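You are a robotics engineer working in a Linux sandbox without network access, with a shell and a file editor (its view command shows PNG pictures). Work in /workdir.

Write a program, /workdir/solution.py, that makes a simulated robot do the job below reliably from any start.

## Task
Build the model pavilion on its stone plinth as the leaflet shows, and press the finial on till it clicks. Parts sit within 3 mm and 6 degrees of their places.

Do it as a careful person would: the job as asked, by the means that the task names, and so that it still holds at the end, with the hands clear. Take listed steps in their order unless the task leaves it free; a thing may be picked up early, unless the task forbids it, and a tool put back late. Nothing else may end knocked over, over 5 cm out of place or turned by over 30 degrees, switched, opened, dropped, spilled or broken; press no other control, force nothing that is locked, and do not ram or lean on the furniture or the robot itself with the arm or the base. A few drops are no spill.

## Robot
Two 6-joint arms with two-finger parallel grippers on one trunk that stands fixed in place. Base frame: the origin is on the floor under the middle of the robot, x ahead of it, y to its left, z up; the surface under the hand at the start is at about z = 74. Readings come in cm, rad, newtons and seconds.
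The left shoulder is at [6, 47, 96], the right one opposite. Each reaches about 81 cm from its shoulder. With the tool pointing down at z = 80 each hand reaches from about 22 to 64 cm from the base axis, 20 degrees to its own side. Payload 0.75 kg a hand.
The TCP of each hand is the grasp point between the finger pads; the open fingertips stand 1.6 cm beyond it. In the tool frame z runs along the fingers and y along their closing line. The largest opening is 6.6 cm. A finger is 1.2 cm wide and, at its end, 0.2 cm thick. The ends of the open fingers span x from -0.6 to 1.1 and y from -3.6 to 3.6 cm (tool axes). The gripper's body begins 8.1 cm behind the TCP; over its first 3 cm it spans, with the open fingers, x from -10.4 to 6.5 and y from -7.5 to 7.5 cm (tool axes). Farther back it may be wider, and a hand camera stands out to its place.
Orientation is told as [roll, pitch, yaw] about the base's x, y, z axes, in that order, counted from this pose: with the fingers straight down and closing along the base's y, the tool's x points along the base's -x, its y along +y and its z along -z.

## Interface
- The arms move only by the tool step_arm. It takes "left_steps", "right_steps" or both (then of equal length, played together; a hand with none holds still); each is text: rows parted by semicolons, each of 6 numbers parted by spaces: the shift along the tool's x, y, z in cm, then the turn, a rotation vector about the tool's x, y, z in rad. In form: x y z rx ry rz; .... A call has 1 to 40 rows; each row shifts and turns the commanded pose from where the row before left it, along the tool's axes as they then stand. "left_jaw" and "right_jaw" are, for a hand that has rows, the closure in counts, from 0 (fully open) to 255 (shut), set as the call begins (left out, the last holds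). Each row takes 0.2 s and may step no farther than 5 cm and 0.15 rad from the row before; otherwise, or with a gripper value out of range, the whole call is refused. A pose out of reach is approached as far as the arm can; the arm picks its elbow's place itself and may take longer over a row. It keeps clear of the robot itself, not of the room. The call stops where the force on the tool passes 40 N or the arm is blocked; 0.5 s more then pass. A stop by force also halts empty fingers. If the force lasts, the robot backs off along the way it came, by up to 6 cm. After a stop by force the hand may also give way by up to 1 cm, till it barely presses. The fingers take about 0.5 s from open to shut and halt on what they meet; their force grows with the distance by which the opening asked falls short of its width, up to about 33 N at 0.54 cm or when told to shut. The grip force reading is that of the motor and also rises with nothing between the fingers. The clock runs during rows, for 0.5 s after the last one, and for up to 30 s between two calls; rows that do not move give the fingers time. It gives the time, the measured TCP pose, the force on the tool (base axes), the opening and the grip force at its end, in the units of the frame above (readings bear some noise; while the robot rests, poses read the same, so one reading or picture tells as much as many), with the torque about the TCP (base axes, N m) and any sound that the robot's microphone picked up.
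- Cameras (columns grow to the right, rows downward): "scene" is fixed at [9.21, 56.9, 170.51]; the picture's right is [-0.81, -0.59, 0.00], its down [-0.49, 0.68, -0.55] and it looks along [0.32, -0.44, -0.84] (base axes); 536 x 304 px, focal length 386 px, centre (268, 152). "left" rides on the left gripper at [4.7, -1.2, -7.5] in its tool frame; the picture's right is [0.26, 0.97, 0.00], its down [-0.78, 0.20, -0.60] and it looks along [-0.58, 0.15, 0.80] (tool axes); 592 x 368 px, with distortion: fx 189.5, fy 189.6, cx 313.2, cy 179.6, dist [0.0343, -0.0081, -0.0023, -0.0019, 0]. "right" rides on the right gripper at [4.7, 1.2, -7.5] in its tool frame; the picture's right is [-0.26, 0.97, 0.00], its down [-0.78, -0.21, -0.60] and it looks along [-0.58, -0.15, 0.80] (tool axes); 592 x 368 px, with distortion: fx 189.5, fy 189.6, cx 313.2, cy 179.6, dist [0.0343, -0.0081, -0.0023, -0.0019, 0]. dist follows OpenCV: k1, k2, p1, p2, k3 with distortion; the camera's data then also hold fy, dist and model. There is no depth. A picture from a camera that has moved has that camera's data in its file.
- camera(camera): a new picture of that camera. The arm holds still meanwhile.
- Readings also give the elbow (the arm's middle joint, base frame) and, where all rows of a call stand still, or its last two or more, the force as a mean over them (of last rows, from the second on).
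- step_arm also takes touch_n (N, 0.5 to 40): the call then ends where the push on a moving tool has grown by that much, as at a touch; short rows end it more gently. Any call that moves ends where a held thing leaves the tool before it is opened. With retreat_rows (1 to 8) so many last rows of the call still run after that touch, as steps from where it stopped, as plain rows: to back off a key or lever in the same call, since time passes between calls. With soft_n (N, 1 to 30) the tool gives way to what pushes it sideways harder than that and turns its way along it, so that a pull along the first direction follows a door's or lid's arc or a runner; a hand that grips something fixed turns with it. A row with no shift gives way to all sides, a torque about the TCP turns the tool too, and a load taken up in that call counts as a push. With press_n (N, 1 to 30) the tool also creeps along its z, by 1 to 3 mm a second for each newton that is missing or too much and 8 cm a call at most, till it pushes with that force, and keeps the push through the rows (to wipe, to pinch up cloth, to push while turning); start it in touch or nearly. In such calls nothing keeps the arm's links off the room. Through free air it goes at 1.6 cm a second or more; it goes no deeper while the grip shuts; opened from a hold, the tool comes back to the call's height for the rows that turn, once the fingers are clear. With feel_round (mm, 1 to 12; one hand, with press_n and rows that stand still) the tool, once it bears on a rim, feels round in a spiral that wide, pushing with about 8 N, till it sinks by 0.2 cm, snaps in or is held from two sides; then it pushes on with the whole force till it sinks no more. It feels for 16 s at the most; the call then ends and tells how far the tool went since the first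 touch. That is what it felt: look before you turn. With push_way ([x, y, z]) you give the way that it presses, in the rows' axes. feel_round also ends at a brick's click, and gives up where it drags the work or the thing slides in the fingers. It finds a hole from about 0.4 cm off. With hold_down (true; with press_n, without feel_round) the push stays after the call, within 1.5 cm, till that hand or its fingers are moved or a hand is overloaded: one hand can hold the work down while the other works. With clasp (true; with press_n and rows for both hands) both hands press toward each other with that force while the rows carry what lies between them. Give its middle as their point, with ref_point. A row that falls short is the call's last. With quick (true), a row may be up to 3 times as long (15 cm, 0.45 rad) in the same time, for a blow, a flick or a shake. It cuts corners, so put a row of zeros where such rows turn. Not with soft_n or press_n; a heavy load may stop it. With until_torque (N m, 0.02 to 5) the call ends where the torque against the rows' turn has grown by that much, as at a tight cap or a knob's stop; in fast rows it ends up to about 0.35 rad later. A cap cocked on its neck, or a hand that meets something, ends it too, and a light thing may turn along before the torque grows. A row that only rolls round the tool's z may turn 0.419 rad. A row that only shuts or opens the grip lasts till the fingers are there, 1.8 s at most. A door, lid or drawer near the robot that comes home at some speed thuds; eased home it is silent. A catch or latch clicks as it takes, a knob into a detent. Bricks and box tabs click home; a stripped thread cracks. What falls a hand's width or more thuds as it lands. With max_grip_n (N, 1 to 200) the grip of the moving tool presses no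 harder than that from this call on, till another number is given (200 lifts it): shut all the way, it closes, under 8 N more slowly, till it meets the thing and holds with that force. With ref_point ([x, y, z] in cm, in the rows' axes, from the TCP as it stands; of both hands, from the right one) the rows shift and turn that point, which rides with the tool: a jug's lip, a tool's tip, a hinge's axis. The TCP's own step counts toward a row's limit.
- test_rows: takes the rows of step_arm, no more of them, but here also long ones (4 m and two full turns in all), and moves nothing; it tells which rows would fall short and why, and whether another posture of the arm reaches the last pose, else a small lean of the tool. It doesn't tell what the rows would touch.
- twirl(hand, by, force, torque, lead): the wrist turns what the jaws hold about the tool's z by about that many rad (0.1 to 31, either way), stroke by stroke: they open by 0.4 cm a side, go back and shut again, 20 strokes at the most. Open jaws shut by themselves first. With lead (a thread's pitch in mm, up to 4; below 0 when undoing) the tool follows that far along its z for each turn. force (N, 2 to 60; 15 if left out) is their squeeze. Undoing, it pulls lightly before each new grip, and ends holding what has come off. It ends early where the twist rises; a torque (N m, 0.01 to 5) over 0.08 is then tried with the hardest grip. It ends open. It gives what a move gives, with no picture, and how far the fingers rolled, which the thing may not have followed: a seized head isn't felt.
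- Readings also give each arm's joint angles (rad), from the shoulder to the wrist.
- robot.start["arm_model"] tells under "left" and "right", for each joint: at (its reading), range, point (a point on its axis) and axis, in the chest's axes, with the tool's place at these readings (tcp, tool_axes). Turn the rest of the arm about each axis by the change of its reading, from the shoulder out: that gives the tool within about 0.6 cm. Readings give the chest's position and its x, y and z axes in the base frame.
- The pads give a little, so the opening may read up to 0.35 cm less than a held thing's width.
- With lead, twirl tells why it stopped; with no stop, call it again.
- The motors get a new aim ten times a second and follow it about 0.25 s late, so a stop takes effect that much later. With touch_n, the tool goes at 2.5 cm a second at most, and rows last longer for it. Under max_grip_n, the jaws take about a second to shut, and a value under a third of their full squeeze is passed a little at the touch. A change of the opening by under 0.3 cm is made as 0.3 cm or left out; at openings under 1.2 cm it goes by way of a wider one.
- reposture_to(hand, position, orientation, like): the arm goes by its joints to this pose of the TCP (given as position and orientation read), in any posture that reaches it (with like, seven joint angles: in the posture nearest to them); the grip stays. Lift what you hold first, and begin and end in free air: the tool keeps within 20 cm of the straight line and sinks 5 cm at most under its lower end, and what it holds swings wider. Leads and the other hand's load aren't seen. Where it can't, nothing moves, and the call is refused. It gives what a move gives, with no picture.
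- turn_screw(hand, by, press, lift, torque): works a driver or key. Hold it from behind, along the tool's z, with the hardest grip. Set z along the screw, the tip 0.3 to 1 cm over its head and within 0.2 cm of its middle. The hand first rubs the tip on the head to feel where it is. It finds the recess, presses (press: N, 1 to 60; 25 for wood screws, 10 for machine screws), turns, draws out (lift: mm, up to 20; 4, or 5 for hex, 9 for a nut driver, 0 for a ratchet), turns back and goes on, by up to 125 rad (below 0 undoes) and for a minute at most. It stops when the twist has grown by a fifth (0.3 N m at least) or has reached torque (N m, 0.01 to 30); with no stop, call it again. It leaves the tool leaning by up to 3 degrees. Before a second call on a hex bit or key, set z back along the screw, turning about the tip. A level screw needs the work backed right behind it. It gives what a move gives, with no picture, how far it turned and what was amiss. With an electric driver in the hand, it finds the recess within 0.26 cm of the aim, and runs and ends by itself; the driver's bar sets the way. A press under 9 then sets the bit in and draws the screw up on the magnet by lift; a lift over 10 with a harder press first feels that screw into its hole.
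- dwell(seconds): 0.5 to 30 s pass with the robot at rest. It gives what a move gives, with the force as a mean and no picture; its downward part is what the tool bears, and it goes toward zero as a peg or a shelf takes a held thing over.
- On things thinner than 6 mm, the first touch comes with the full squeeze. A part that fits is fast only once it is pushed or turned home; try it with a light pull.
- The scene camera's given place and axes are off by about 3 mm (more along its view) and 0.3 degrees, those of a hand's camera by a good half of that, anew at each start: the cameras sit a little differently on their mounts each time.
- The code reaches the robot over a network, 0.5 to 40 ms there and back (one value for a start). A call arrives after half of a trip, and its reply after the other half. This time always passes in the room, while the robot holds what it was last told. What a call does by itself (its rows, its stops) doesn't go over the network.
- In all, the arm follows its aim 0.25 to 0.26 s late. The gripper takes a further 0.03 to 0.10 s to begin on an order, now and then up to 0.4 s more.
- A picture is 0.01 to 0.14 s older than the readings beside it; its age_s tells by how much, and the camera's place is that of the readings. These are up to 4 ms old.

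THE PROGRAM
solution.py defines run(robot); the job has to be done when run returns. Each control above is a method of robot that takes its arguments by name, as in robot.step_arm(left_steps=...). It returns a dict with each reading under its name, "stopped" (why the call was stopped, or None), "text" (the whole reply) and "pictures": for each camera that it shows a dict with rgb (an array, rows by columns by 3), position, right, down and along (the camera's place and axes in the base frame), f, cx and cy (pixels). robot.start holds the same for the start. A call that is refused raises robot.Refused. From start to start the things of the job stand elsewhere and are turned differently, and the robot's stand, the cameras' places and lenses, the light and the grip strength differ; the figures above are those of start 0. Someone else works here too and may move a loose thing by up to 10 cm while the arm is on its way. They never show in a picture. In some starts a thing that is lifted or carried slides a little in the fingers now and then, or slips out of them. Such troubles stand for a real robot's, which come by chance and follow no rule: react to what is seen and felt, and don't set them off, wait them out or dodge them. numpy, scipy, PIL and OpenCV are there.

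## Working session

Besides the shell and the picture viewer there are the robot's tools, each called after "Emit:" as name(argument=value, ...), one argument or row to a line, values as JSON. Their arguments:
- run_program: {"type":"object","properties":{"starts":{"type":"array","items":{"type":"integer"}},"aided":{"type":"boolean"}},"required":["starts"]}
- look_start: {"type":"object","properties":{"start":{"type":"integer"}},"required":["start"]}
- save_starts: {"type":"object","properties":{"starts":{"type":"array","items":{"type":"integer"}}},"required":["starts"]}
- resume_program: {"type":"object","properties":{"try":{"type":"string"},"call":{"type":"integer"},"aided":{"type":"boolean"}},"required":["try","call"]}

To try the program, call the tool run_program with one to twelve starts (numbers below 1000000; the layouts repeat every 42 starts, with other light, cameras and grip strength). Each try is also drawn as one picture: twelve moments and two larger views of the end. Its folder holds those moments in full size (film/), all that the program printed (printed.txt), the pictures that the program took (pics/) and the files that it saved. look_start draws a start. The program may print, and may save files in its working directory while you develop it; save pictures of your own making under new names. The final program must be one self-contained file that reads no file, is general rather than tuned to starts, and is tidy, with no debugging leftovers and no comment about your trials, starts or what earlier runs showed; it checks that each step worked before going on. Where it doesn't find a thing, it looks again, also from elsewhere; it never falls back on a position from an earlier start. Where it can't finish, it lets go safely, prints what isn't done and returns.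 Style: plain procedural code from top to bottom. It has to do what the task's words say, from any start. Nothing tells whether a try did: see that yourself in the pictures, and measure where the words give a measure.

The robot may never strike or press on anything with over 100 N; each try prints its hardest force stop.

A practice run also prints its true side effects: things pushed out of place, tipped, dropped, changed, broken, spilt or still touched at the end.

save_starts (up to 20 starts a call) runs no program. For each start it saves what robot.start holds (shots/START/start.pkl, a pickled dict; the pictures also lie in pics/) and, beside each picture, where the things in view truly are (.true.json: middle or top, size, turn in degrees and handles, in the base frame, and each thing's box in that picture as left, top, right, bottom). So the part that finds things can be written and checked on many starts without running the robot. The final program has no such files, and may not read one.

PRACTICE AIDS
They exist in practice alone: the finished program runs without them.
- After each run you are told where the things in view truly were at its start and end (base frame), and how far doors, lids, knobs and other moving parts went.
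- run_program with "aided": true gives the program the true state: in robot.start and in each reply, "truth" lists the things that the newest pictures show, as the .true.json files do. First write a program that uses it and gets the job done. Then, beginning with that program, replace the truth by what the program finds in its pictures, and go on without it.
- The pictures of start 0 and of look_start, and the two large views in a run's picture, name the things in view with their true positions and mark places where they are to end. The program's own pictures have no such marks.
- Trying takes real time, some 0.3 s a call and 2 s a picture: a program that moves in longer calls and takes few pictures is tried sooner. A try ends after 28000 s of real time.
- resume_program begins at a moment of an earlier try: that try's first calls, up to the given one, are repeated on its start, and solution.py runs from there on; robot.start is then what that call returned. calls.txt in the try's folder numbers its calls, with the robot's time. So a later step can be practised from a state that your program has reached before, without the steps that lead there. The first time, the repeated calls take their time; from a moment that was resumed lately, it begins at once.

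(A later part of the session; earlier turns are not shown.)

```bash
cd /workdir/dev; ls; cat build.sh; cat x1.py; cat tail.py; cat ed.py; cat lab.py; cat res.py; nproc; free -g; df -h /workdir | tail -1
```

```text
R.npy
X14.pkl
a.txt
att.py
b1.pkl
b1.py
b2.py
b3.py
b4.py
b5.py
b6.py
b7.pkl
b7.py
b8.py
b9.py
base0.py
build.sh
cal0.py
cal1.py
cal2.py
cal7.pkl
col.py
e.py
e1.py
e2.py
e3.py
e4.py
e5.py
e6.py
e7.py
e8.py
ed.py
exp_common.py
feas.py
fing.py
i.sh
lab.py
lay11.pkl
lay14.pkl
lay22.pkl
lay3.pkl
lay31.pkl
lay35.pkl
lay38.pkl
layouts.pkl
lg.py
low.py
m1.py
m2.py
meas0.py
mk.py
mont.py
mv.py
n.py
plinths.pkl
plot.py
pr.py
reg.py
res.py
rp.py
rt.py
s.py
show.py
showf.py
sim.py
stats1.py
sv0.pkl
sv100.pkl
sv11.pkl
sv12.pkl
sv14.pkl
sv15.pkl
sv16.pkl
sv2.pkl
sv22.pkl
sv3.pkl
sv31.pkl
sv35.pkl
sv38.pkl
sv4.pkl
sv6.pkl
sv8.pkl
sv9.pkl
t.py
t2.py
tail.py
ub.py
wv.py
x1.py
x2.py
x3.py
z.py
#!/bin/bash
# build.sh [extra files]: development build; build.sh final: clean build
cd /workdir
if [ "$1" = final ]; then cat src/[0-9]*.py | sed -e :a -e '/^\n*$/{$d;N;ba' -e '}' > solution.py; else cat src/[0-9]*.py dev/tail.py "$@" > solution.py; fi
python3 -c "exec(open('solution.py').read())" && wc -l solution.py
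for _n in 'press_home survey travel glide measure close_on let_go watch lower line_up insert seek find_in plan_for slanting_pick lose set_aside'.split(): _trace(_n)
for _n in 'fill pick_up hand_over put_down seat'.split(): _trace(_n,True)


# ================= development harness
import pickle as _pk, time as _time, traceback as _tb, copy as _copy, zlib as _zl, base64 as _b64
_F=[0,450]; _LOG=[]; _W=[None]; _N=[0]
def _strip(o,memo=None):
    memo={} if memo is None else memo
    if id(o) in memo: return memo[id(o)]
    if isinstance(o,dict):
        d=memo[id(o)]={}
        for k,v in o.items():
            if k not in ('shape','robot','light','maps','blind'): d[k]=_strip(v,memo)
        return d
    if isinstance(o,(list,tuple)): return type(o)(_strip(v,memo) for v in o)
    return _copy.deepcopy(o)
def _dress(o,seen=None):
    seen=set() if seen is None else seen
    if id(o) in seen: return o
    if isinstance(o,dict):
        seen.add(id(o))
        for v in list(o.values()): _dress(v,seen)
        if 'kind' in o and 'pose' in o: o['shape']=SHAPES[o['kind']]
    elif isinstance(o,(list,tuple)):
        for v in o: _dress(v,seen)
    return o
def note(*a):
    _LOG.append({'op':'note','n':_N[0],'text':' '.join(np.array2string(np.asarray(x),precision=3,suppress_small=True,max_line_width=200) if isinstance(x,(np.ndarray,float,np.floating)) else str(x) for x in a)})
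class _Spy:
    def __init__(s,r): s.r=r; s.start=r.start; s.Refused=r.Refused
    def __getattr__(s,name):
        def f(**kw):
            if _N[0]-_F[0]>_F[1]: raise RuntimeError('slot takes too long')
            _N[0]+=1; e={'op':name,'kw':kw,'n':_N[0],'cpu':_time.process_time()}; _LOG.append(e)
            r=getattr(s.r,name)(**kw); e['reply']=q=dict(r); name=='camera' or q.pop('truth',0)
            if r.get('pictures'): q['pictures']={k:dict(p,rgb=cv2.imencode('.png',p['rgb'])[1]) for k,p in r['pictures'].items()}
            w=_W[0]
            if w:
                if name=='camera': e['world']=_strip(w)
                e['cmd']={h:a['command'].copy() for h,a in w['arms'].items()}
            return r
        return f
_mk=make_world
def make_world(robot):
    _W[0]=_mk(robot); return _W[0]
def _brief(x):
    if isinstance(x,dict) and 'cost' in x: return 'plan(%.2f %s %s)'%(x['cost'],_brief(x.get('arm')),_brief(x.get('part')))
    if isinstance(x,dict): return x.get('kind') and '%s@%s'%(x['kind'],x['pose'][:3,3].round(1) if 'pose' in x else '') or x.get('hand') or ('' if 'arms' in x else '{}')
    if isinstance(x,tuple): return '('+' '.join(_brief(v) for v in x)+')'
    if isinstance(x,(float,np.floating)): return '%.2f'%x
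    if isinstance(x,np.ndarray): return str(x.round(2)) if x.size<7 else '.'
    if isinstance(x,list): return str(np.round(x,2)) if x and isinstance(x[0],float) else '[%d]'%len(x)
    return str(x)
def _trace(name,snap=False):
    f=globals().get(name)
    if f is None: return
    def g(*a,**k):
        if name=='fill': _F[0]=_N[0]
        if snap and _W[0]: _LOG.append({'op':'snap','name':name,'n':_N[0],'state':_strip((_W[0],a[1:]))})
        n=_N[0]; t=_time.process_time(); r=f(*a,**k); note('%s[%d]'%(name,n),*[b for b in map(_brief,a) if len(b)>1 and name!='measure'],'->',_brief(r),'%.1fs'%(_time.process_time()-t)); return r
    globals()[name]=g
_measure=measure
def measure(world,arms,groups,*a):
    r=_measure(world,arms,groups,*a); _LOG.append({'op':'fit','n':_N[0],'world':_strip(world),'part':([i for i,t in enumerate(world['things']) if t is groups[0][0][0]]+[0])[0]}); return r
def _resume(robot,blob):
    w,a=_dress(_pk.loads(_zl.decompress(_b64.b64decode(blob)))); w['robot']=robot; _W[0]=w; return w,a
_run=globals().get('run')
def run(robot):
    t=_time.time()
    try: (globals().get('trial') or _run)(_Spy(robot))
    except Exception as x: print(repr(x),_tb.extract_tb(x.__traceback__)[-1][1:3]); note(" < ".join("%s:%d"%(f.name,f.lineno) for f in _tb.extract_tb(x.__traceback__)[::-1]),repr(x))
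    if _W[0]: _LOG.append({'op':'snap','name':'end','n':_N[0],'state':_strip((_W[0],()))})
    print('calls',_N[0],'pictures',sum(e['op']=='camera' for e in _LOG),'cpu %.0f real %.0f'%(_time.process_time(),_time.time()-t))
    b=_pk.dumps(_LOG)
    for k in range(0,len(b),30000000): open('log.part%02d'%(k//30000000),'wb').write(b[k:k+30000000])
def rep(path,a,b,n=1):
    path='/workdir/src/'+[f for f in __import__('os').listdir('/workdir/src') if f.startswith(str(path))][0]
    s=open(path).read(); assert s.count(a)==n,(path,s.count(a),a[:60]); open(path,'w').write(s.replace(a,b))
def fn(path,name,b):
    """replace a whole top-level function"""
    import re
    path='/workdir/src/'+[f for f in __import__('os').listdir('/workdir/src') if f.startswith(str(path))][0]
    s=open(path).read(); m=re.search(r'^def %s\(.*?\n\n\n'%name,s,re.S|re.M); assert m,name
    open(path,'w').write(s[:m.start()]+(b.strip('\n')+'\n\n\n' if b.strip() else '')+s[m.end():])
import os; os.environ["OPENBLAS_NUM_THREADS"]=os.environ["OMP_NUM_THREADS"]="1"
import sys,glob,pickle,time,os
sys.path.insert(0,'/workdir/dev')
from mont import *
for f in sorted(glob.glob('/workdir/src/[0-9]*.py')): exec(compile(open(f).read(),f,'exec'))
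np.set_printoptions(linewidth=200,suppress=True,precision=3)
def read_joints(r,h):
    T=shift(np.array(r[h+'_position'])-SHOULDER[h]); T[:3,:3]=Rotation.from_euler('xyz',r[h+'_orientation']).as_matrix()@np.diag([-1.,1,-1])
    return backward(T)
X14=pickle.load(open('/workdir/dev/X14.pkl','rb'))
def oldview(r):
    h=r['cam']; p=pic(r); arm={'hand':h,'errors':X14[h],'joints':read_joints(r['read'],h),'lens':lens(p),'drift':np.eye(4)}
    v=make_view(p,tool_pose(arm)@camera_mount(h,X14[h]),finger_mask(arm,r['read'][h+'_width'])); v['rgb']=p['rgb']; v['arm']=arm; v['blockers']=[]
    return v
def overlay(v,things,scene=None,size=(440,330),match=True,zoom=None,at=None):
    scene=scene or things
    rgb=(255*(v['light']/65535)**(1/2.2)).astype(np.uint8)
    P,ok=project(v,carry(things[0]['pose'],things[0]['shape']['points']) if at is None else at)
    P=np.clip(P,0,v['size']); lo,hi=P.min(0)-8,P.max(0)+8; c=(lo+hi)/2; k=zoom or min(7,(np.array(size)/(hi-lo)).min())
    o=np.array(size)/2-k*c
    im=cv2.warpAffine(rgb,np.c_[k*np.eye(2),o],size,flags=cv2.INTER_CUBIC)
    for t in things:
        e=outline(v,t,scene); off,s=match_edges(v,e,3)
        for p,b,r,d,g in zip(e['pixels'],e['border'],e['rim'],off,s):
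            col=((0,255,255) if b or r else (60,60,255)) if g and abs(d)<1 else ((255,0,255) if b or r else (160,160,160))
            cv2.circle(im,tuple((16*(k*p+o)).astype(int)),16,col,-1,cv2.LINE_AA,4)
    return im
def ray(v,uv):
    K=np.array([[v['focal'][0],0,v['centre'][0]],[0,v['focal'][1],v['centre'][1]],[0,0,1]])
    n=cv2.undistortPoints(np.array(uv,float).reshape(-1,1,2),K,v['distortion']).ravel()
    return unit(v['pose'][:3,:3]@np.r_[n,1])
def tri(obs):
    A=0;b=0
    for v,uv in obs:
        d=ray(v,uv); M=np.eye(3)-np.outer(d,d); A=A+M; b=b+M@v['pose'][:3,3]
    return np.linalg.solve(A,b)
def fit_shape(views,build,par,poses,extra=(),slack=(.3,.3,.02,.002,.002,.05),its=6,sd=0.3,vs=(.04,.04,.04,.002,.002,.002)):
    """joint fit of shape parameters, poses and views"""
    names=list(par); x=np.array([par[n] for n in names],float); x0=x.copy()
    things=[{'shape':build(**par),'pose':p} for p in poses]; scene=things+list(extra)
    fit(views,[([t],np.diag(slack)) for t in things],scene,(10,6,4),vs)
    n=len(x); N=n+6*len(things)+6*len(views); tot=np.zeros(N)
    from scipy.spatial import cKDTree
    for it in range(its):
        span=[6,4,3,3,2,2,2,2,2,2][it]; sh=build(**dict(zip(names,x)))
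        for t in things: t['shape']=sh
        D=[]
        key=lambda E:np.c_[E[:,:3],E[:,6:9]+E[:,9:12]]
        for k in range(n):
            E2=build(**dict(zip(names,x+1e-3*np.eye(n)[k])))['edges']; d,i=cKDTree(key(E2)).query(key(sh['edges']))
            D.append(np.where((d<0.02)[:,None],(E2[i,:3]-sh['edges'][:,:3])/1e-3,0))
        D=np.array(D); Js=[];ms=[]
        for vi,v in enumerate(views):
            for ti,t in enumerate(things):
                e=outline(v,t,scene); off,s=match_edges(v,e,span); P=e['points'][s]
                pull=np.stack([((project(v,P+0.001*a)[0]-e['pixels'][s])*e['normals'][s]).sum(1)/0.001 for a in np.eye(3)],1)
                J=np.zeros((len(P),N)); J[:,:n]=np.einsum('kij,ij->ik',D[:,e['index'][s]]@t['pose'][:3,:3].T,pull)*sd
                J[:,n+6*ti:n+6*ti+6]=np.c_[pull,np.cross(P-t['pose'][:3,3],pull)]*slack
                o=n+6*len(things)+6*vi; J[:,o:o+6]=-np.c_[pull,np.cross(P-v['pose'][:3,3],pull)]*vs
                Js.append(J);ms.append(off[s])
        sp=.15+.15*span; J=np.vstack(Js)/sp; m=np.concatenate(ms)/sp; st=np.zeros(N)
        for soft in (6,3,2,2):
            w=1/(1+((m-J@st)/soft)**2); H=(J.T*w)@J+np.eye(N); st=np.linalg.solve(H,(J.T*w)@m-tot)
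        tot+=st; x=x+st[:n]*sd
        for ti,t in enumerate(things): t['pose']=nudged(t['pose'],st[n+6*ti:n+6*ti+6]*slack)
        for vi,v in enumerate(views): o=n+6*len(things)+6*vi; v['pose']=nudged(v['pose'],st[o:o+6]*vs)
    er=np.sqrt(np.diag(np.linalg.inv(H)))[:n]*sd
    print(', '.join('%s=%.3f(%.3f)'%a for a in zip(names,x,er)),'med px %.2f'%(np.median(abs(m-J@st))*sp),'agree',[round(float(agreement(views,t,scene)),2) for t in things],things[0]['pose'][:3,3])
    return things
def place_at(x,y,z,yaw): return shift([x,y,z])@spin(Z,np.radians(yaw))

def dress(o,seen=None):
    seen=set() if seen is None else seen
    if id(o) in seen: return o
    if isinstance(o,dict):
        seen.add(id(o))
        for v in list(o.values()): dress(v,seen)
        if 'kind' in o and 'pose' in o: o['shape']=SHAPES[o['kind']]
    elif isinstance(o,(list,tuple)):
        for v in o: dress(v,seen)
    return o
def log(run,start='*'):
    return __import__('lg').load(run,start)
def rgb_of(e): return cv2.imdecode(e['reply']['pictures'][e['kw']['camera']]['rgb'],1)
def view_of(e,world=None):
    w=dress(e['world']); h=e['kw']['camera']; p=dict(e['reply']['pictures'][h],rgb=rgb_of(e))
    if world:
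        for k in HANDS: w['arms'][k]['errors']=world['arms'][k]['errors']
    class R:
        def camera(s,camera): return {'pictures':{h:p}}
    v=look(dict(w,robot=R()),w['arms'][h]); v['rgb']=p['rgb']; v['n']=e['n']; return v
def shots(L): return [e for e in L if e['op']=='camera']
def notes(L,a=0,b=1e9):
    for e in L:
        if e['op']=='note' and a<=e['n']<=b: print(e['n'],e['text'])
def note(*a): print(*a)
def resurvey(L,G):
    """runs survey again on logged pictures"""
    S=shots(L); w=dress(pickle.loads(pickle.dumps(S[0]['world']))); w['things']=[]
    S=[e for e in S if len(e['world']['things'])<3][:20]
    V=[view_of(e,w) for e in S]; first=[v for v,e in zip(V,S) if not e['world']['things']]
    keep={k:G[k] for k in ('overview','views_around','park')}
    G['overview']=lambda *a:list(first); G['park']=lambda *a:None
    G['views_around']=lambda w,arm,*a:[v for v in V[len(first):] if v['hand']==arm['hand']]
    ok=survey(w,0); G.update(keep)
    return ok,w,V
G=globals()
def eul(T): return Rotation.from_matrix(T[:3,:3]).as_euler('xyz',True)
def surveyed(st):
    w,V=dress(pickle.load(open('/workdir/dev/sv%d.pkl'%st,'rb')))
    for v in V:
        n=colours_in(v)
        v.update(light=n['light'],maps=n['maps'],blind=v['blind'])
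    return w,V
SV=[14,3,11,31,38,35,22]
def layout(st): 
    w=dress(pickle.load(open('/workdir/dev/layouts.pkl','rb'))[st])
    for a in w['arms'].values(): a['joints']=DRAWN_IN.copy()
    w['front']=min(carry(t['pose'],t['shape']['points'])[:,0].min() for t in w['things'])
    return w
if os.path.exists('/workdir/pics/a.png'): os.remove('/workdir/pics/a.png')

MM=np.array([10,10,10,1000,1000,1000])
def upgrade(w):
    rack=[t for t in w['things'] if t['kind']=='rack']
    for t in w['things']:
        if 'site' in t: continue
        if 'place' in t: t['site']='plinth'
        elif t['kind']=='rack': t.update(site='rack',place=UPRIGHT)
        elif rack and not among(t,[a['held'] for a in w['arms'].values()]):
            for k,p in IN_RACK:
                if k==t['kind'] and length((rack[0]['pose']@p-t['pose'])[:3,3])<1: t.update(site='rack',place=p)
    return w
def replayed(L,n,count=2):
    """the world before the measurement whose first picture is call n, with a robot that gives its pictures"""
    S=[e for e in shots(L) if e['n']>=n][:count]; w=fixed_places(upgrade(dress(pickle.loads(pickle.dumps(S[-1]["world"])))))
    P={e['kw']['camera']:dict(e['reply']['pictures'][e['kw']['camera']],rgb=rgb_of(e)) for e in S}
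    class R:
        def camera(s,camera): return {'pictures':P}
    w['robot']=R(); return w,[w['arms'][e['kw']['camera']] for e in S]
def fixed_places(w):
    for t in w['things']:
        if t.get('site')=='plinth' and t['kind'] in ('large roof','lantern','small roof'):
            t['place']=t['place'].copy(); t['place'][2,3]={'large roof':11.9,'lantern':16.3,'small roof':19.4}[t['kind']]
    return w
def spied(f,*a):
    V=[]; _l=G['look']
    def look(w,a):
        v=_l(w,a); V.append(v); return v
    G['look']=look
    try: r=f(*a)
    finally: G['look']=_l
    return r,V
def truths(e,word): return [t for t in e['reply'].get('truth',[]) if word in str(t.get('name') or t.get('thing'))]
"""res.py run start n: builds a solution that goes on from the fill that began at call n"""
import sys,pickle,zlib,base64,os
run,st,n=map(int,sys.argv[1:4]); L=__import__('lg').load(run,st)
e=[e for e in L if e['op']=='snap' and e['name'] in('fill','end') and e['n']==n][0]
open('/workdir/dev/x3.py','w').write('''
def trial(robot):
    world,_=_resume(robot,%r)
    print(build(world)); withdraw(world)
'''%base64.b64encode(zlib.compress(pickle.dumps(e['state']))))
os.system('/workdir/dev/build.sh dev/x1.py dev/x3.py')
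2
               total        used        free      shared  buff/cache   available
Mem:               3           0           3           0           0           3
Swap:              0           0           0
/dev/vda        252G  3.2G   78G   4% /
```

```bash
cd /workdir/dev; cat s.py; cat n.py; cat i.sh; cat feas.py; python s.py 031
```

```text
"""s.py run starts: one line per slot: what happened"""
import sys,pickle,glob,re
run=int(sys.argv[1]); sts=sys.argv[2:] or sorted((f.split('start')[1].split('/')[0] for f in glob.glob('/workdir/runs/%03d_start*/calls.txt'%run)),key=int)
for st in sts:
    L=__import__('lg').load(run,st); o=''; cur=''
    for e in L:
        if 'reply' in e:
            if e['reply'].get('stopped'): cur+='!'
            if re.search('thud|snap|pop',e['reply']['text']): cur+='<%s>'%re.search('thud|snap|pop',e['reply']['text'])[0]
        if e['op']!='note': continue
        t=e['text']; m=re.match(r'(\w+)\[(\d+)\] (.*)-> (\S+)',t)
        if t.startswith('  insert'): ways=t.split()[1]
        if not m: continue
        f,n,a,r=m.groups(); c={'pick_up':'p','hand_over':'h','put_down':'d','seek':'k','lose':'L','set_aside':'A','seat':'.','press_home':'_'}.get(f)
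        if f=='lower': cur+='v' if ways=='1' else 'w'
        if f=='line_up' and cur[-1:] in('v','w','^'): cur+='^'
        if f=='insert' and r=='False': cur+='I'
        if f=='travel' and r=='False': cur+='T'
        if c: cur+=c.upper() if r=='False' else c
        if f=='fill': o+=' %s%s:%s%s'%(a[:2],n,cur,'' if r=='True' else ' FAIL'); cur=''
    print(st+'|'+o,cur)
import sys,pickle,glob,re
run,st=sys.argv[1:3]; a=int(sys.argv[3]) if len(sys.argv)>3 else 0; b=int(sys.argv[4]) if len(sys.argv)>4 else 10**9; pat=sys.argv[5] if len(sys.argv)>5 else '.'
L=__import__('lg').load(run,st)
N=L[-1]['n']; a=a if a>=0 else N+a
for e in L:
    if a<=e['n']<=b:
        t=e['text'] if e['op']=='note' else 'STOP %s %s'%(e['reply'].get('stopped'),re.findall(r'.*(?:approached|sound|heard).*',e['reply']['text'])) if 'reply' in e and (e['reply'].get('stopped') or re.search('approached|sound|heard',e['reply']['text'])) else 'REFUSED '+e['op'] if 'kw' in e and 'reply' not in e else ''
        if t and (re.search(pat,t) or t[:4] in('STOP','REFU')): print(e['n'],re.sub(r'(\.\d\d)\d+',r'\1',re.sub(' +',' ',t)))
#!/bin/bash
python3 /workdir/dev/n.py $1 $2 $3 $4 | grep -v "  lower\|  trial\|lower\[\|line_up\|glide.*True\|let_go" | cut -c1-120 | uniq | awk '/measure/{printf "%s ", $0; next} {print}' | sed 's/measure\[[0-9]*\] -> //; s/[0-9.]*s [0-9]*  insert//; s/ [0-9]*\.[0-9]s//g; s/  */ /g'
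exec(open('/workdir/dev/lab.py').read())
for st in map(int,sys.argv[1:]):
    w=layout(st); w['plinth']['place']=UPRIGHT; upgrade(w); o=[]; t=time.time()
    for slot in open_slots(w):
        kind=slot['kind']; goal=goal_of(w,slot)
        p=plan_for(w,[x for x in w['things'] if x['kind']==kind and x.get('site')!='plinth'],goal,0)
        o.append('%s%s%.1f'%('s'*('squared' in p),p['arm']['hand'][0],p['cost'])); p['part'].update(pose=goal,place=slot['place'],site='plinth')
    print('%2d'%st,' '.join('%5s'%x for x in o),'%.0fs'%(time.time()-t),flush=True)
1| ta67:pv^v. ra135:pwv^w^wv^wv^wv^v^v^v^^wv^^^wv^w^wv^v^v. ra517:pw^wv^v^v^wv^wv^^wv. ra691:phwv. co788:pv^v. co856:pv^v^v^v. co990:pv^v. co1046:pv. be1104:pv. be1150:pv. be1195:pwv. be1258:Pphdpw^w^w^wv. la1417:pv. la1466:pv. sm1504:pv. fi1551:pv<snap>_. 
4| ta67:pv^v. ra124:phwv. ra190:pwv^v^v^^w^w^wv^wv^^w^^w^wv^v^v^v. ra537:pwv^w^v^v^wv. co646:pv^v^v^v^vI.v. co859:pv. co908:pv. co950:pv^v. be1033:pv. be1073:pv. be1113:phwv^v^v^v^v^v^v^w^wvL.kpwv. be1417:pwv^wv^wv^wv. la1523:pv. la1579:pv. sm1624:pv. fi1673:pv<snap>_. 
10| ta67:pv. ra126:phwv. ra207:phwv^v^v^v^^wv^w^wv^v. ra473:phwv^wv^^^w^v. co599:phv. co675:phv. co738:pv. co789:phv. pv^v^v^v^vI.v^v^vI.I.I.I.dApv^^v^v^v^I.I.v^v^vL.
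15| ta67:pv. ra108:pwv. ra160:pw^wv. ra215:phwv. co287:pv. co325:pv. co376:pv. co420:pv. be476:pv. be520:phv. be577:pwv^v. be663:pwv. la730:pv. la770:p!<thud>k FAIL 
18| ta67:LPkpv. ra129:pwv. ra186:pwv. ra236:pwv^v^wv^v^v^v^^wv^v. co405:pv^v^v. co501:pv^v. co572:pv. co630:pv^v. be716:pv. be759:pv. be807:pwvL.kpwv^wv. be989:pwv^wv. la1090:pdApdApdApdApdApdApdApdApdApdApdApdA FAIL 
19| ta67:pdpv. ra127:pwv. ra189:pwv^w^wv^v^^v^v^^^wv. ra367:pwv^^v^v^^wv. co495:pv^v^v^v^vI.v^v^^v. co710:pv. co757:pv^v. co817:pv^v^v. be916:phv. be977:phv. be1035:pHhwvL.k FAIL 
20| ta67:!kpv. ra142:pwv. ra190:pwv. ra247:phwv. co322:pv. co376:pv. co429:phv. co494:pv. be555:phv. be611:pv^v^v^v^v^I.v. be764:pw^v^wv^v. pdphw^wvL.kpw^w^w^w^w^w^w^w^^w^w^w^w^w^w^
21| ta67:pdpv. ra132:pw^w^w^wv. ra232:pwv. ra291:phwv. co360:pv^v^v^v. co472:pv. co521:pv. co579:phv^v^v^v^v. be741:phv. be796:phv. phhw^wv^wv^w^wv^w^wv^wv^w^w^w^wv^v^v^v^wv^I.w^wv^v
```

```bash
cd /workdir; grep -l "feel_round" -r dev src_027 runs/*/calls.txt 2>/dev/null | head; ls runs | tr '\n' ' '; cat dev/low.py; cat dev/mv.py; cat dev/show.py
```

```text
001_start0 005_start14 006_start14 007_start14 008_start14 009_start0 009_start1 009_start2 010_start14 011_start14 012_start14 013_start14 014_start11 014_start22 014_start3 014_start31 014_start35 014_start38 015_start0 015_start1 015_start10 015_start12 015_start15 015_start16 015_start2 015_start4 015_start5 015_start6 015_start8 015_start9 016_start1 016_start10 016_start20 016_start21 016_start23 016_start24 016_start25 016_start27 016_start28 016_start29 016_start30 016_start5 017_start13 017_start17 017_start18 017_start19 017_start26 017_start32 017_start33 017_start34 017_start36 017_start37 017_start39 017_start7 018_start0 018_start2 018_start3 018_start4 019_start0 020_start14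 020_start37 020_start5 021_start14 021_start5 021_start6 022_start14 022_start5 022_start6 023_start5 023_start6 024_start5 025_start5 025_start6 026_start0 026_start11 026_start3 026_start37 026_start4 026_start5 026_start6 026_start8 027_start0 027_start11 027_start14 027_start17 027_start3 027_start37 027_start5 027_start6 027_start7 027_start8 028_start14 029_start14 030_start1 030_start10 030_start12 030_start13 030_start15 030_start16 030_start18 030_start2 030_start4 030_start9 031_start1 031_start10 031_start15 031_start18 031_start19 031_start20 031_start21 031_start4 exec(open('/workdir/dev/lab.py').read())
run,st,a,b=map(int,sys.argv[1:5]); L=log(run,st); prev=None; txt=''
import re
for e in L:
    if e['op']=='note' and e['text'].startswith('  lower'): txt=' '.join('%5.1f'%float(x) if i<3 else '%3.0f'%float(x) for i,x in enumerate(re.findall(r'-?\d+\.?\d*(?:e-?\d+)?',e['text'])[:6]))
    if e['op']=='camera' and a<=e['n']<=b: print('pic')
    if e['op']=='step_arm':
        h='left' if 'left_steps' in e['kw'] else 'right'; q=read_joints(e['reply'],h)
        if a<=e['n']<=b:
            d=difference(e['cmd'][h],prev['cmd'][h])*MM; m=difference(forward(q),forward(read_joints(prev['reply'],h)))*MM
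            print(e['n'],'%-30s'%txt,'|c',' '.join('%4.1f'%x for x in d[:3]),'%2.0f'%length(d[3:]),'|m',' '.join('%4.1f'%x for x in m[:3]),'|lead',' '.join('%3.0f'%x for x in 1000*(backward(e['cmd'][h])-q)))
        prev=e; txt=''
"""mv.py run starts: when do true things near the plinth first differ from the program's seated ones"""
exec(open('/workdir/dev/lab.py').read())
NAME={'railing':'railing','column':'column','beam':'beam','model table':'table','large':'large roof','lantern':'lantern','small':'small roof','finial':'finial','plinth':'plinth'}
def kind_of(t):
    n=str(t.get('name') or t.get('thing'))
    return ([v for k,v in NAME.items() if k in n]+[None])[0]
if __name__=='__main__':
  for st in sys.argv[2:]:
    L=log(int(sys.argv[1]),st); told=[]; last={}
    for e in shots(L):
        w=dress(e['world']); seated=[t for t in w['things'] if t.get('site')=='plinth']
        if not seated: continue
        for t in e['reply'].get('truth',[]):
            k=kind_of(t); m=np.array(t['centre'])
            if not k or not any(s['kind']==k for s in seated): continue
            cands=[x for x in w['things'] if x['kind']==k]; d=[length(middle_of(x)-m) for x in cands]; x=cands[np.argmin(d)]
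            held=any(a['held'] is x for a in w['arms'].values())
            zerr=abs(m[2]-middle_of(dict(x,pose=shift(TABLE_Z*Z)@x['place']))[2]) if x.get('site')=='plinth' else 0
            if (min(d)>(4 if held else 1.2) or zerr>0.15) and not any(kk==k and length(m-mm)<0.3 for kk,mm in told):
                told.append((k,m)); print(st,'n',e['n'],k,m,'nearest',x.get('site'),'held'*held,round(min(d),1),'last ok',last.get((k,tuple(x.get('place',UPRIGHT)[:3,3].round(1)))))
            elif min(d)<1.2 and zerr<=0.15: last[k,tuple(x.get('place',UPRIGHT)[:3,3].round(1))]=e['n']
"""show.py run start n... [kind] : overlays of the state after the fit that followed pictures n"""
exec(open('/workdir/dev/lab.py').read())
ims=[]; lab=[]; size=(360,270); cols=4; full=False; pre=False; kind=None; raw=False
for a in sys.argv[1:]:
    if ':' in a: L=log(*map(int,a.split(':'))); continue
    if a in('full','zoom'): full=a=='full'; continue
    if a in('pre','post'): pre=a=='pre'; continue
    if a=='raw': raw=not raw; continue
    if a=='big': size=(592,368); cols=2; continue
    if not a.isdigit(): kind=a.replace('_',' ') if a!='any' else None; continue
    k=[i for i,e in enumerate(L) if e['op']=='camera' and e['n']>=int(a)][0]; e=L[k]; v=view_of(e); w=e['world']
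    m=[x for x in L[k:] if x['op']=='fit']
    part=None
    if m and m[0]['n']-e['n']<2:
        w2=dress(m[0]['world']); part=w['things'][m[0]['part']]
        if not pre: v=view_of(dict(e,world=w2)); w=w2; part=w['things'][m[0]['part']]
    if kind or not part:
        part=min([t for t in w['things'] if kind in(None,t['kind'])],key=lambda t:length(middle_of(t)-carry(v['pose'],np.array([[0,-3,10.]]))[0]))
    th=[part]+[t for t in without(w['things'],part) if full or length(middle_of(t)-middle_of(part))<t['shape']['radius']+4]
    if full: im=overlay(v,[] if raw else th,w['things'],size,zoom=size[0]/592,at=carry(v['pose'],np.array([[-.9,.2,10.]])))
    else: im=overlay(v,[] if raw else th,w['things'],size,at=carry(part['pose'],part['shape']['points'])[:,None].repeat(2,1).reshape(-1,3)-np.tile([[0,0,0],[0,0,2.]],(len(part['shape']['points']),1)))
    ims.append(im); lab.append('%d %s'%(e['n'],v['hand'][0]))
mont(ims,min(cols,len(ims)),labels=lab)
```

```bash
cd /workdir/dev; ./i.sh 31 4 646 860; echo; ./i.sh 31 19 495 710
```

```text
646 [0.92 0.85 0.77] 646 height 0.04 [ 0.07 0.36 -0.28 6.56 -3.17 -1.00]
646 seat[547] left railing@ -> None
646 height 0.04 [ 0.07 0.36 -0.28 6.56 -3.17 -1.00]
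646 fill[537] railing@ -> True
646 plan_for[646] [4] 0.00 -> plan(1.00 left column@[37.7 38.2 74.5])
648 travel[646] right [ 0. -0.35 1.75 0. 1.45 0. ] -> True
650 travel[646] left [ 0.38 0.45 1.98 -0.86 1.5 2.48] 6.60 -> True
651 [0.9 0.91] 657 close_on[651] left column@[37.7 38.2 74.5] 3.20 -> True
659 pick_up[646] plan(1.00 left column@[37.6 38.2 77.6]) -> True
659 move_on [0.87 4.03 inf]
661 travel[659] left [-0.91 0.9 1.05 1.2 0.66 -1.58] -> True
662 [0.89 1. ] 662 grip [ -4.04 1.14 3.90 -6.02 -69.92 10.39]
665 height 1.86 [-0.66 2.33 18.64 6.98 5.42 2.80]
667 travel[665] right [ 0.49 1. 0.87 0.77 0.9 -1.62] 6.60 -> True
667 watch[665] left column@ -> True
669 [0.67 0.83 0.75] 669 height 1.89 [-6.61 3.43 18.91 8.56 75.04 0.36]
669 insert 1 0 0. [ -3.72 -6.45 -18.91 -74.58 11.89 -0.36]
669 height 1.89 [-6.61 3.43 18.91 8.56 75.04 0.36]
672 [0.75 1. 0.73] 672 height 2.24 [-0.92 -1.28 22.47 8.65 -0.73 -9.54]
672 insert 1 0 0. [ 1.23 -0.98 -22.47 1.15 8.61 9.54]
704 [0.74 0.59 0.71] 704 height 1.32 [-0.39 0.71 13.27 1.23 17.77 5.11]
704 insert 1 1 0. [ -0.73 -0.35 -13.27 -17.70 2.05 -5.11]
704 height 1.32 [-0.39 0.71 13.27 1.23 17.77 5.11]
708 [0.58 1. 0.71] 708 height 1.60 [ 0.32 1.68 16.01 20.41 -4.69 -1.5 ]
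708 insert 1 0 0. [ -1.67 0.40 -16.01 5.64 20.17 1.5 ]
735 [0.68 0.84 0.73] 735 height 1.45 [ -2.06 -0.9 14.52 3.11 22.82 -12.04]
735 insert 1 1 0. [ 0.80 -2.10 -14.52 -22.66 4.14 12.04]
735 height 1.45 [ -2.06 -0.9 14.52 3.11 22.82 -12.04]
738 [0.67 0.96 0.68] 738 height 1.72 [-0.42 0.62 17.21 12.48 -2.89 -1.13]
738 insert 1 0 0. [ -0.64 -0.39 -17.21 3.50 12.32 1.13]
771 [0.66 1. 0.72] 771 height 1.46 [ 0.54 -1.17 14.65 18.98 14.45 12.90]
771 insert 1 1 0. [ 1.19 0.48 -14.65 -13.53 19.64 -12.90]
771 height 1.46 [ 0.54 -1.17 14.65 18.98 14.45 12.90]
778 [0.67 1. 0.7 ] 778 height 1.64 [ 0.45 1.41 16.41 10.49 -2.09 -7.76]
778 insert 1 0 0. [ -1.38 0.52 -16.41 2.62 10.37 7.76]
797 [0.62 0.88 0.7 ] 797 height 1.48 [ 0.72 -2.11 14.86 -2.71 12.50 4.89]
797 insert 1 1 0. [ 2.15 0.62 -14.86 -12.61 -2.12 -4.89]
797 height 1.48 [ 0.72 -2.11 14.86 -2.71 12.50 4.89]
802 [0.66 0.8 0.7 ] 802 height 1.66 [-1.17 -0.13 16.67 9.86 1.47 -2.9 ]
802 insert 1 0 0. [ 0.07 -1.18 -16.67 -1.02 9.91 2.9 ]
823 insert[667] left column@ -> False
824 seat[659] left column@ -> None
824 move_on [1.78 5.11 inf]
824 height 2.28 [ 1.39 0.76 22.81 2.55 -11.57 -5.07]
826 travel[824] left [-0.92 0.92 1.06 1.31 0.68 -1.69] -> True
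827 [0.77 1. ] 827 grip [ -4.06 0.80 9.24 0.98 -101.28 4.65]
827 height 2.80 [ 4.92 2.27 28.04 6.24 -87.16 -9.02]
829 height 2.16 [ 1.30 3.36 21.61 9.94 1.95 0.99]
831 travel[829] right [0.42 0.9 1.09 0.93 0.95 0.08] 6.60 -> True
831 watch[829] left column@ -> True
833 [0.83 1. 0.75] 833 height 2.24 [ -7.12 2.15 22.41 17.72 117.62 4.55]
833 insert 1 0 0. [ -2.46 -7.02 -22.41 -116.75 22.71 -4.55]
833 height 2.24 [ -7.12 2.15 22.41 17.72 117.62 4.55]
837 [0.81 1. 0.75] 837 height 2.07 [ -1.34 -1.73 20.70 -13.73 0.98 -11.95]
837 insert 1 0 0. [ 1.67 -1.41 -20.70 -1.55 -13.68 11.95]
854 [0.75 0.44 0.68] 854 height 0.07 [ 0.23 -0.90 0.74 -5.40 -10.75 -25.69]
854 insert[831] left column@ -> True
859 [0.91 0.78 0.7 ] 859 height 0.08 [ 0.15 -0.39 0.88 -1.08 -0.93 -29.61]
859 seat[824] left column@ -> None
859 height 0.08 [ 0.15 -0.39 0.88 -1.08 -0.93 -29.61]
859 fill[646] column@ -> True
859 plan_for[859] [3] 0.00 -> plan(0.41 left column@[38.2 32.6 74.5])

495 [0.84 0.76 0.9 ] 495 height 0.04 [ 0.44 -0.44 -0.29 1.48 -19.99 -1.96]
495 seat[380] right railing@ -> None
495 height 0.04 [ 0.44 -0.44 -0.29 1.48 -19.99 -1.96]
495 fill[367] railing@ -> True
495 plan_for[495] [4] 0.00 -> plan(1.24 right column@[35.1 12.2 74.5])
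497 travel[495] left [ 0. -0.35 1.75 0. 1.45 0. ] -> True
499 travel[495] right [ 0.78 0.85 1.47 1.74 0.99 -2.28] 6.60 -> True
500 [0.88 0.93] 503 close_on[500] right column@[35.2 12.2 74.5] 3.20 -> True
505 pick_up[495] plan(1.24 right column@[35.3 12.2 77.5]) -> True
505 move_on [1.14 inf inf]
507 travel[505] right [ 0.47 0.89 1.25 2.02 0.55 -2.23] -> True
508 [0.66 1. ] 508 grip [ 0.70 0.79 -1.54 -1.66 5.84 7.33]
513 height 1.97 [-1.80 1.14 19.71 0.39 5.32 6.9 ]
515 travel[513] left [-0.79 1.03 0.71 -0.05 0.93 1.59] 6.60 -> True
515 watch[513] right column@ -> True
517 [0.78 0.73 1. ] 517 height 2.08 [ 0.72 -3.20 20.82 -31.89 15.12 2.14]
517 insert 1 0 0. [ -2.89 1.54 -20.82 32.28 14.27 -2.14]
517 height 2.08 [ 0.72 -3.20 20.82 -31.89 15.12 2.14]
521 [0.79 0.75 1. ] 521 height 1.86 [ 0.56 -1.79 18.60 -2.72 -1.28 2.38 ]
521 insert 1 0 0. [ -1.72 0.74 -18.60 0.80 2.90 -2.38 ]
537 [0.77 0.74 1. ] 537 height 1.38 [-0.47 1.97 13.84 25.53 7.73 11.79]
537 insert 1 1 0. [ 1.80 -0.92 -13.84 -10.76 -24.41 -11.79]
537 height 1.38 [-0.47 1.97 13.84 25.53 7.73 11.79]
541 [0.77 0.75 1. ] 541 height 1.61 [-2.43 2.03 16.13 6.12 1.29 -4.44]
541 insert 1 0 0. [ 3.12 0.51 -16.13 -2.99 -5.49 4.44]
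559 [0.72 0.74 1. ] 559 height 1.38 [ 3.33 -3.02 13.86 -12.63 -7.46 -7.15]
559 insert 1 1 0. [ -4.46 -0.55 -13.86 2.57 14.44 7.15]
559 height 1.38 [ 3.33 -3.02 13.86 -12.63 -7.46 -7.15]
565 [0.74 0.73 1. ] 565 height 1.63 [-2.70 2.28 16.34 14.41 11.31 -3.98]
565 insert 1 0 0. [ 3.49 0.56 -16.34 -0.77 -18.30 3.98]
575 [0.73 0.74 1. ] 575 height 1.40 [ 2.75 -3.28 14.05 -5.16 -5.18 -11.37]
575 insert 1 1 0. [ -4.28 0.06 -14.05 -0.55 7.29 11.37]
575 height 1.40 [ 2.75 -3.28 14.05 -5.16 -5.18 -11.37]
578 [0.79 0.73 1. ] 578 height 1.72 [ 0.52 -1.78 17.29 -1.14 3.2 6.02]
578 insert 1 0 0. [ -1.69 0.76 -17.29 3.17 -1.21 -6.02]
594 [0.82 0.74 1. ] 594 height 1.27 [ 0.81 -0.58 12.76 9.38 4.61 -2.10]
594 insert 1 1 0. [ -0.96 -0.23 -12.76 -2.60 -10.12 2.10]
594 height 1.27 [ 0.81 -0.58 12.76 9.38 4.61 -2.10]
602 [0.76 0.73 1. ] 602 height 1.83 [ 1.4 -0.23 18.35 5.20 -0.54 -0.14]
602 insert 1 0 0. [ -1.08 -0.91 -18.35 -3.80 -3.59 0.14]
620 insert[515] right column@ -> False
621 seat[505] right column@ -> None
621 move_on [2.94 inf inf]
623 travel[621] right [ 0.48 0.9 1.28 2.17 0.59 -2.37] -> True
624 [0.66 1. ] 624 grip [ 0.77 0.09 -2.15 -0.63 16.76 0.33]
624 height 2.86 [ -5.08 -2.76 28.68 -24.43 32.80 3.25]
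626 height 2.00 [-1.46 0.08 20.02 -3.95 2.96 2.46]
628 travel[626] left [-0.66 0.96 0.96 -0.44 0.66 2.16] 6.60 -> True
628 watch[626] right column@ -> True
630 [0.79 0.58 1. ] 630 height 2.08 [-0.83 0.42 20.80 3.17 -1.72 2.69]
630 insert 1 0 0. [ 0.86 0.35 -20.80 -3.37 -1.28 -2.69]
659 [0.81 0.58 1. ] 659 height 1.34 [-1.24 -0.38 13.47 -4.56 13.34 -6.84]
659 insert 1 1 0. [ 0.51 1.19 -13.47 13.09 -5.23 6.84]
659 height 1.34 [-1.24 -0.38 13.47 -4.56 13.34 -6.84]
662 [0.82 0.58 1. ] 662 height 1.65 [-0.35 -0.94 16.51 -8.24 2.39 -1.14]
662 insert 1 0 0. [ -0.48 0.89 -16.51 7.19 4.67 1.14]
672 [0.76 0.59 1. ] 672 height 1.34 [-0.16 -0.16 13.45 4.18 1.55 -0.29]
672 insert 1 1 0. [ -0.01 0.23 -13.45 -1.55 -4.18 0.29]
672 height 1.34 [-0.16 -0.16 13.45 4.18 1.55 -0.29]
677 [0.72 0.58 1. ] 677 height 1.57 [-1.84 3.65 15.71 9.77 0.27 4.88]
677 insert 1 0 0. [ 3.97 -0.98 -15.71 -6.16 -7.59 -4.88]
677 height 1.57 [-1.84 3.65 15.71 9.77 0.27 4.88]
681 [0.81 0.59 1. ] 681 height 1.75 [ 1.10 -2.94 17.54 -11.7 -2.03 -6.08]
681 insert 1 0 0. [ -2.94 1.08 -17.54 6.10 10.18 6.08]
705 [0.77 0.59 0.66] 705 height 0.00 [ 0.87 -2.61 0.05 -14.34 3.57 15.11]
705 insert[628] right column@ -> True
710 [0.86 0.58 0.9 ] 710 height 0.02 [ 0.01 -0.52 -0.24 -3.89 2.97 -11.99]
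710 seat[621] right column@ -> None
710 height 0.02 [ 0.01 -0.52 -0.24 -3.89 2.97 -11.99]
710 fill[495] column@ -> True
710 plan_for[710] [3] 0.00 -> plan(0.52 right column@[40.8 11.9 74.5])
```

```bash
cd /workdir; head -5 runs/031_start1/calls.txt | cut -c1-250; for k in feel_round press_n soft_n touch_n max_grip_n; do echo $k $(grep -l $k runs/*/calls.txt dev/*.py runs/*/*.py 2>/dev/null | tr '\n' ' '); done; ls runs/031_start1
```

```text
1 0.9 s reposture_to
2 4.7 s step_arm
3 5.5 s reposture_to
4 10.0 s step_arm
5 10.0 s camera
feel_round
press_n
soft_n dev/e5.py runs/011_start14/solution.py
touch_n dev/e5.py runs/011_start14/solution.py
max_grip_n
calls.txt
film.png
log.part00
log.part01
log.part02
log.part03
printed.txt
solution.py
```

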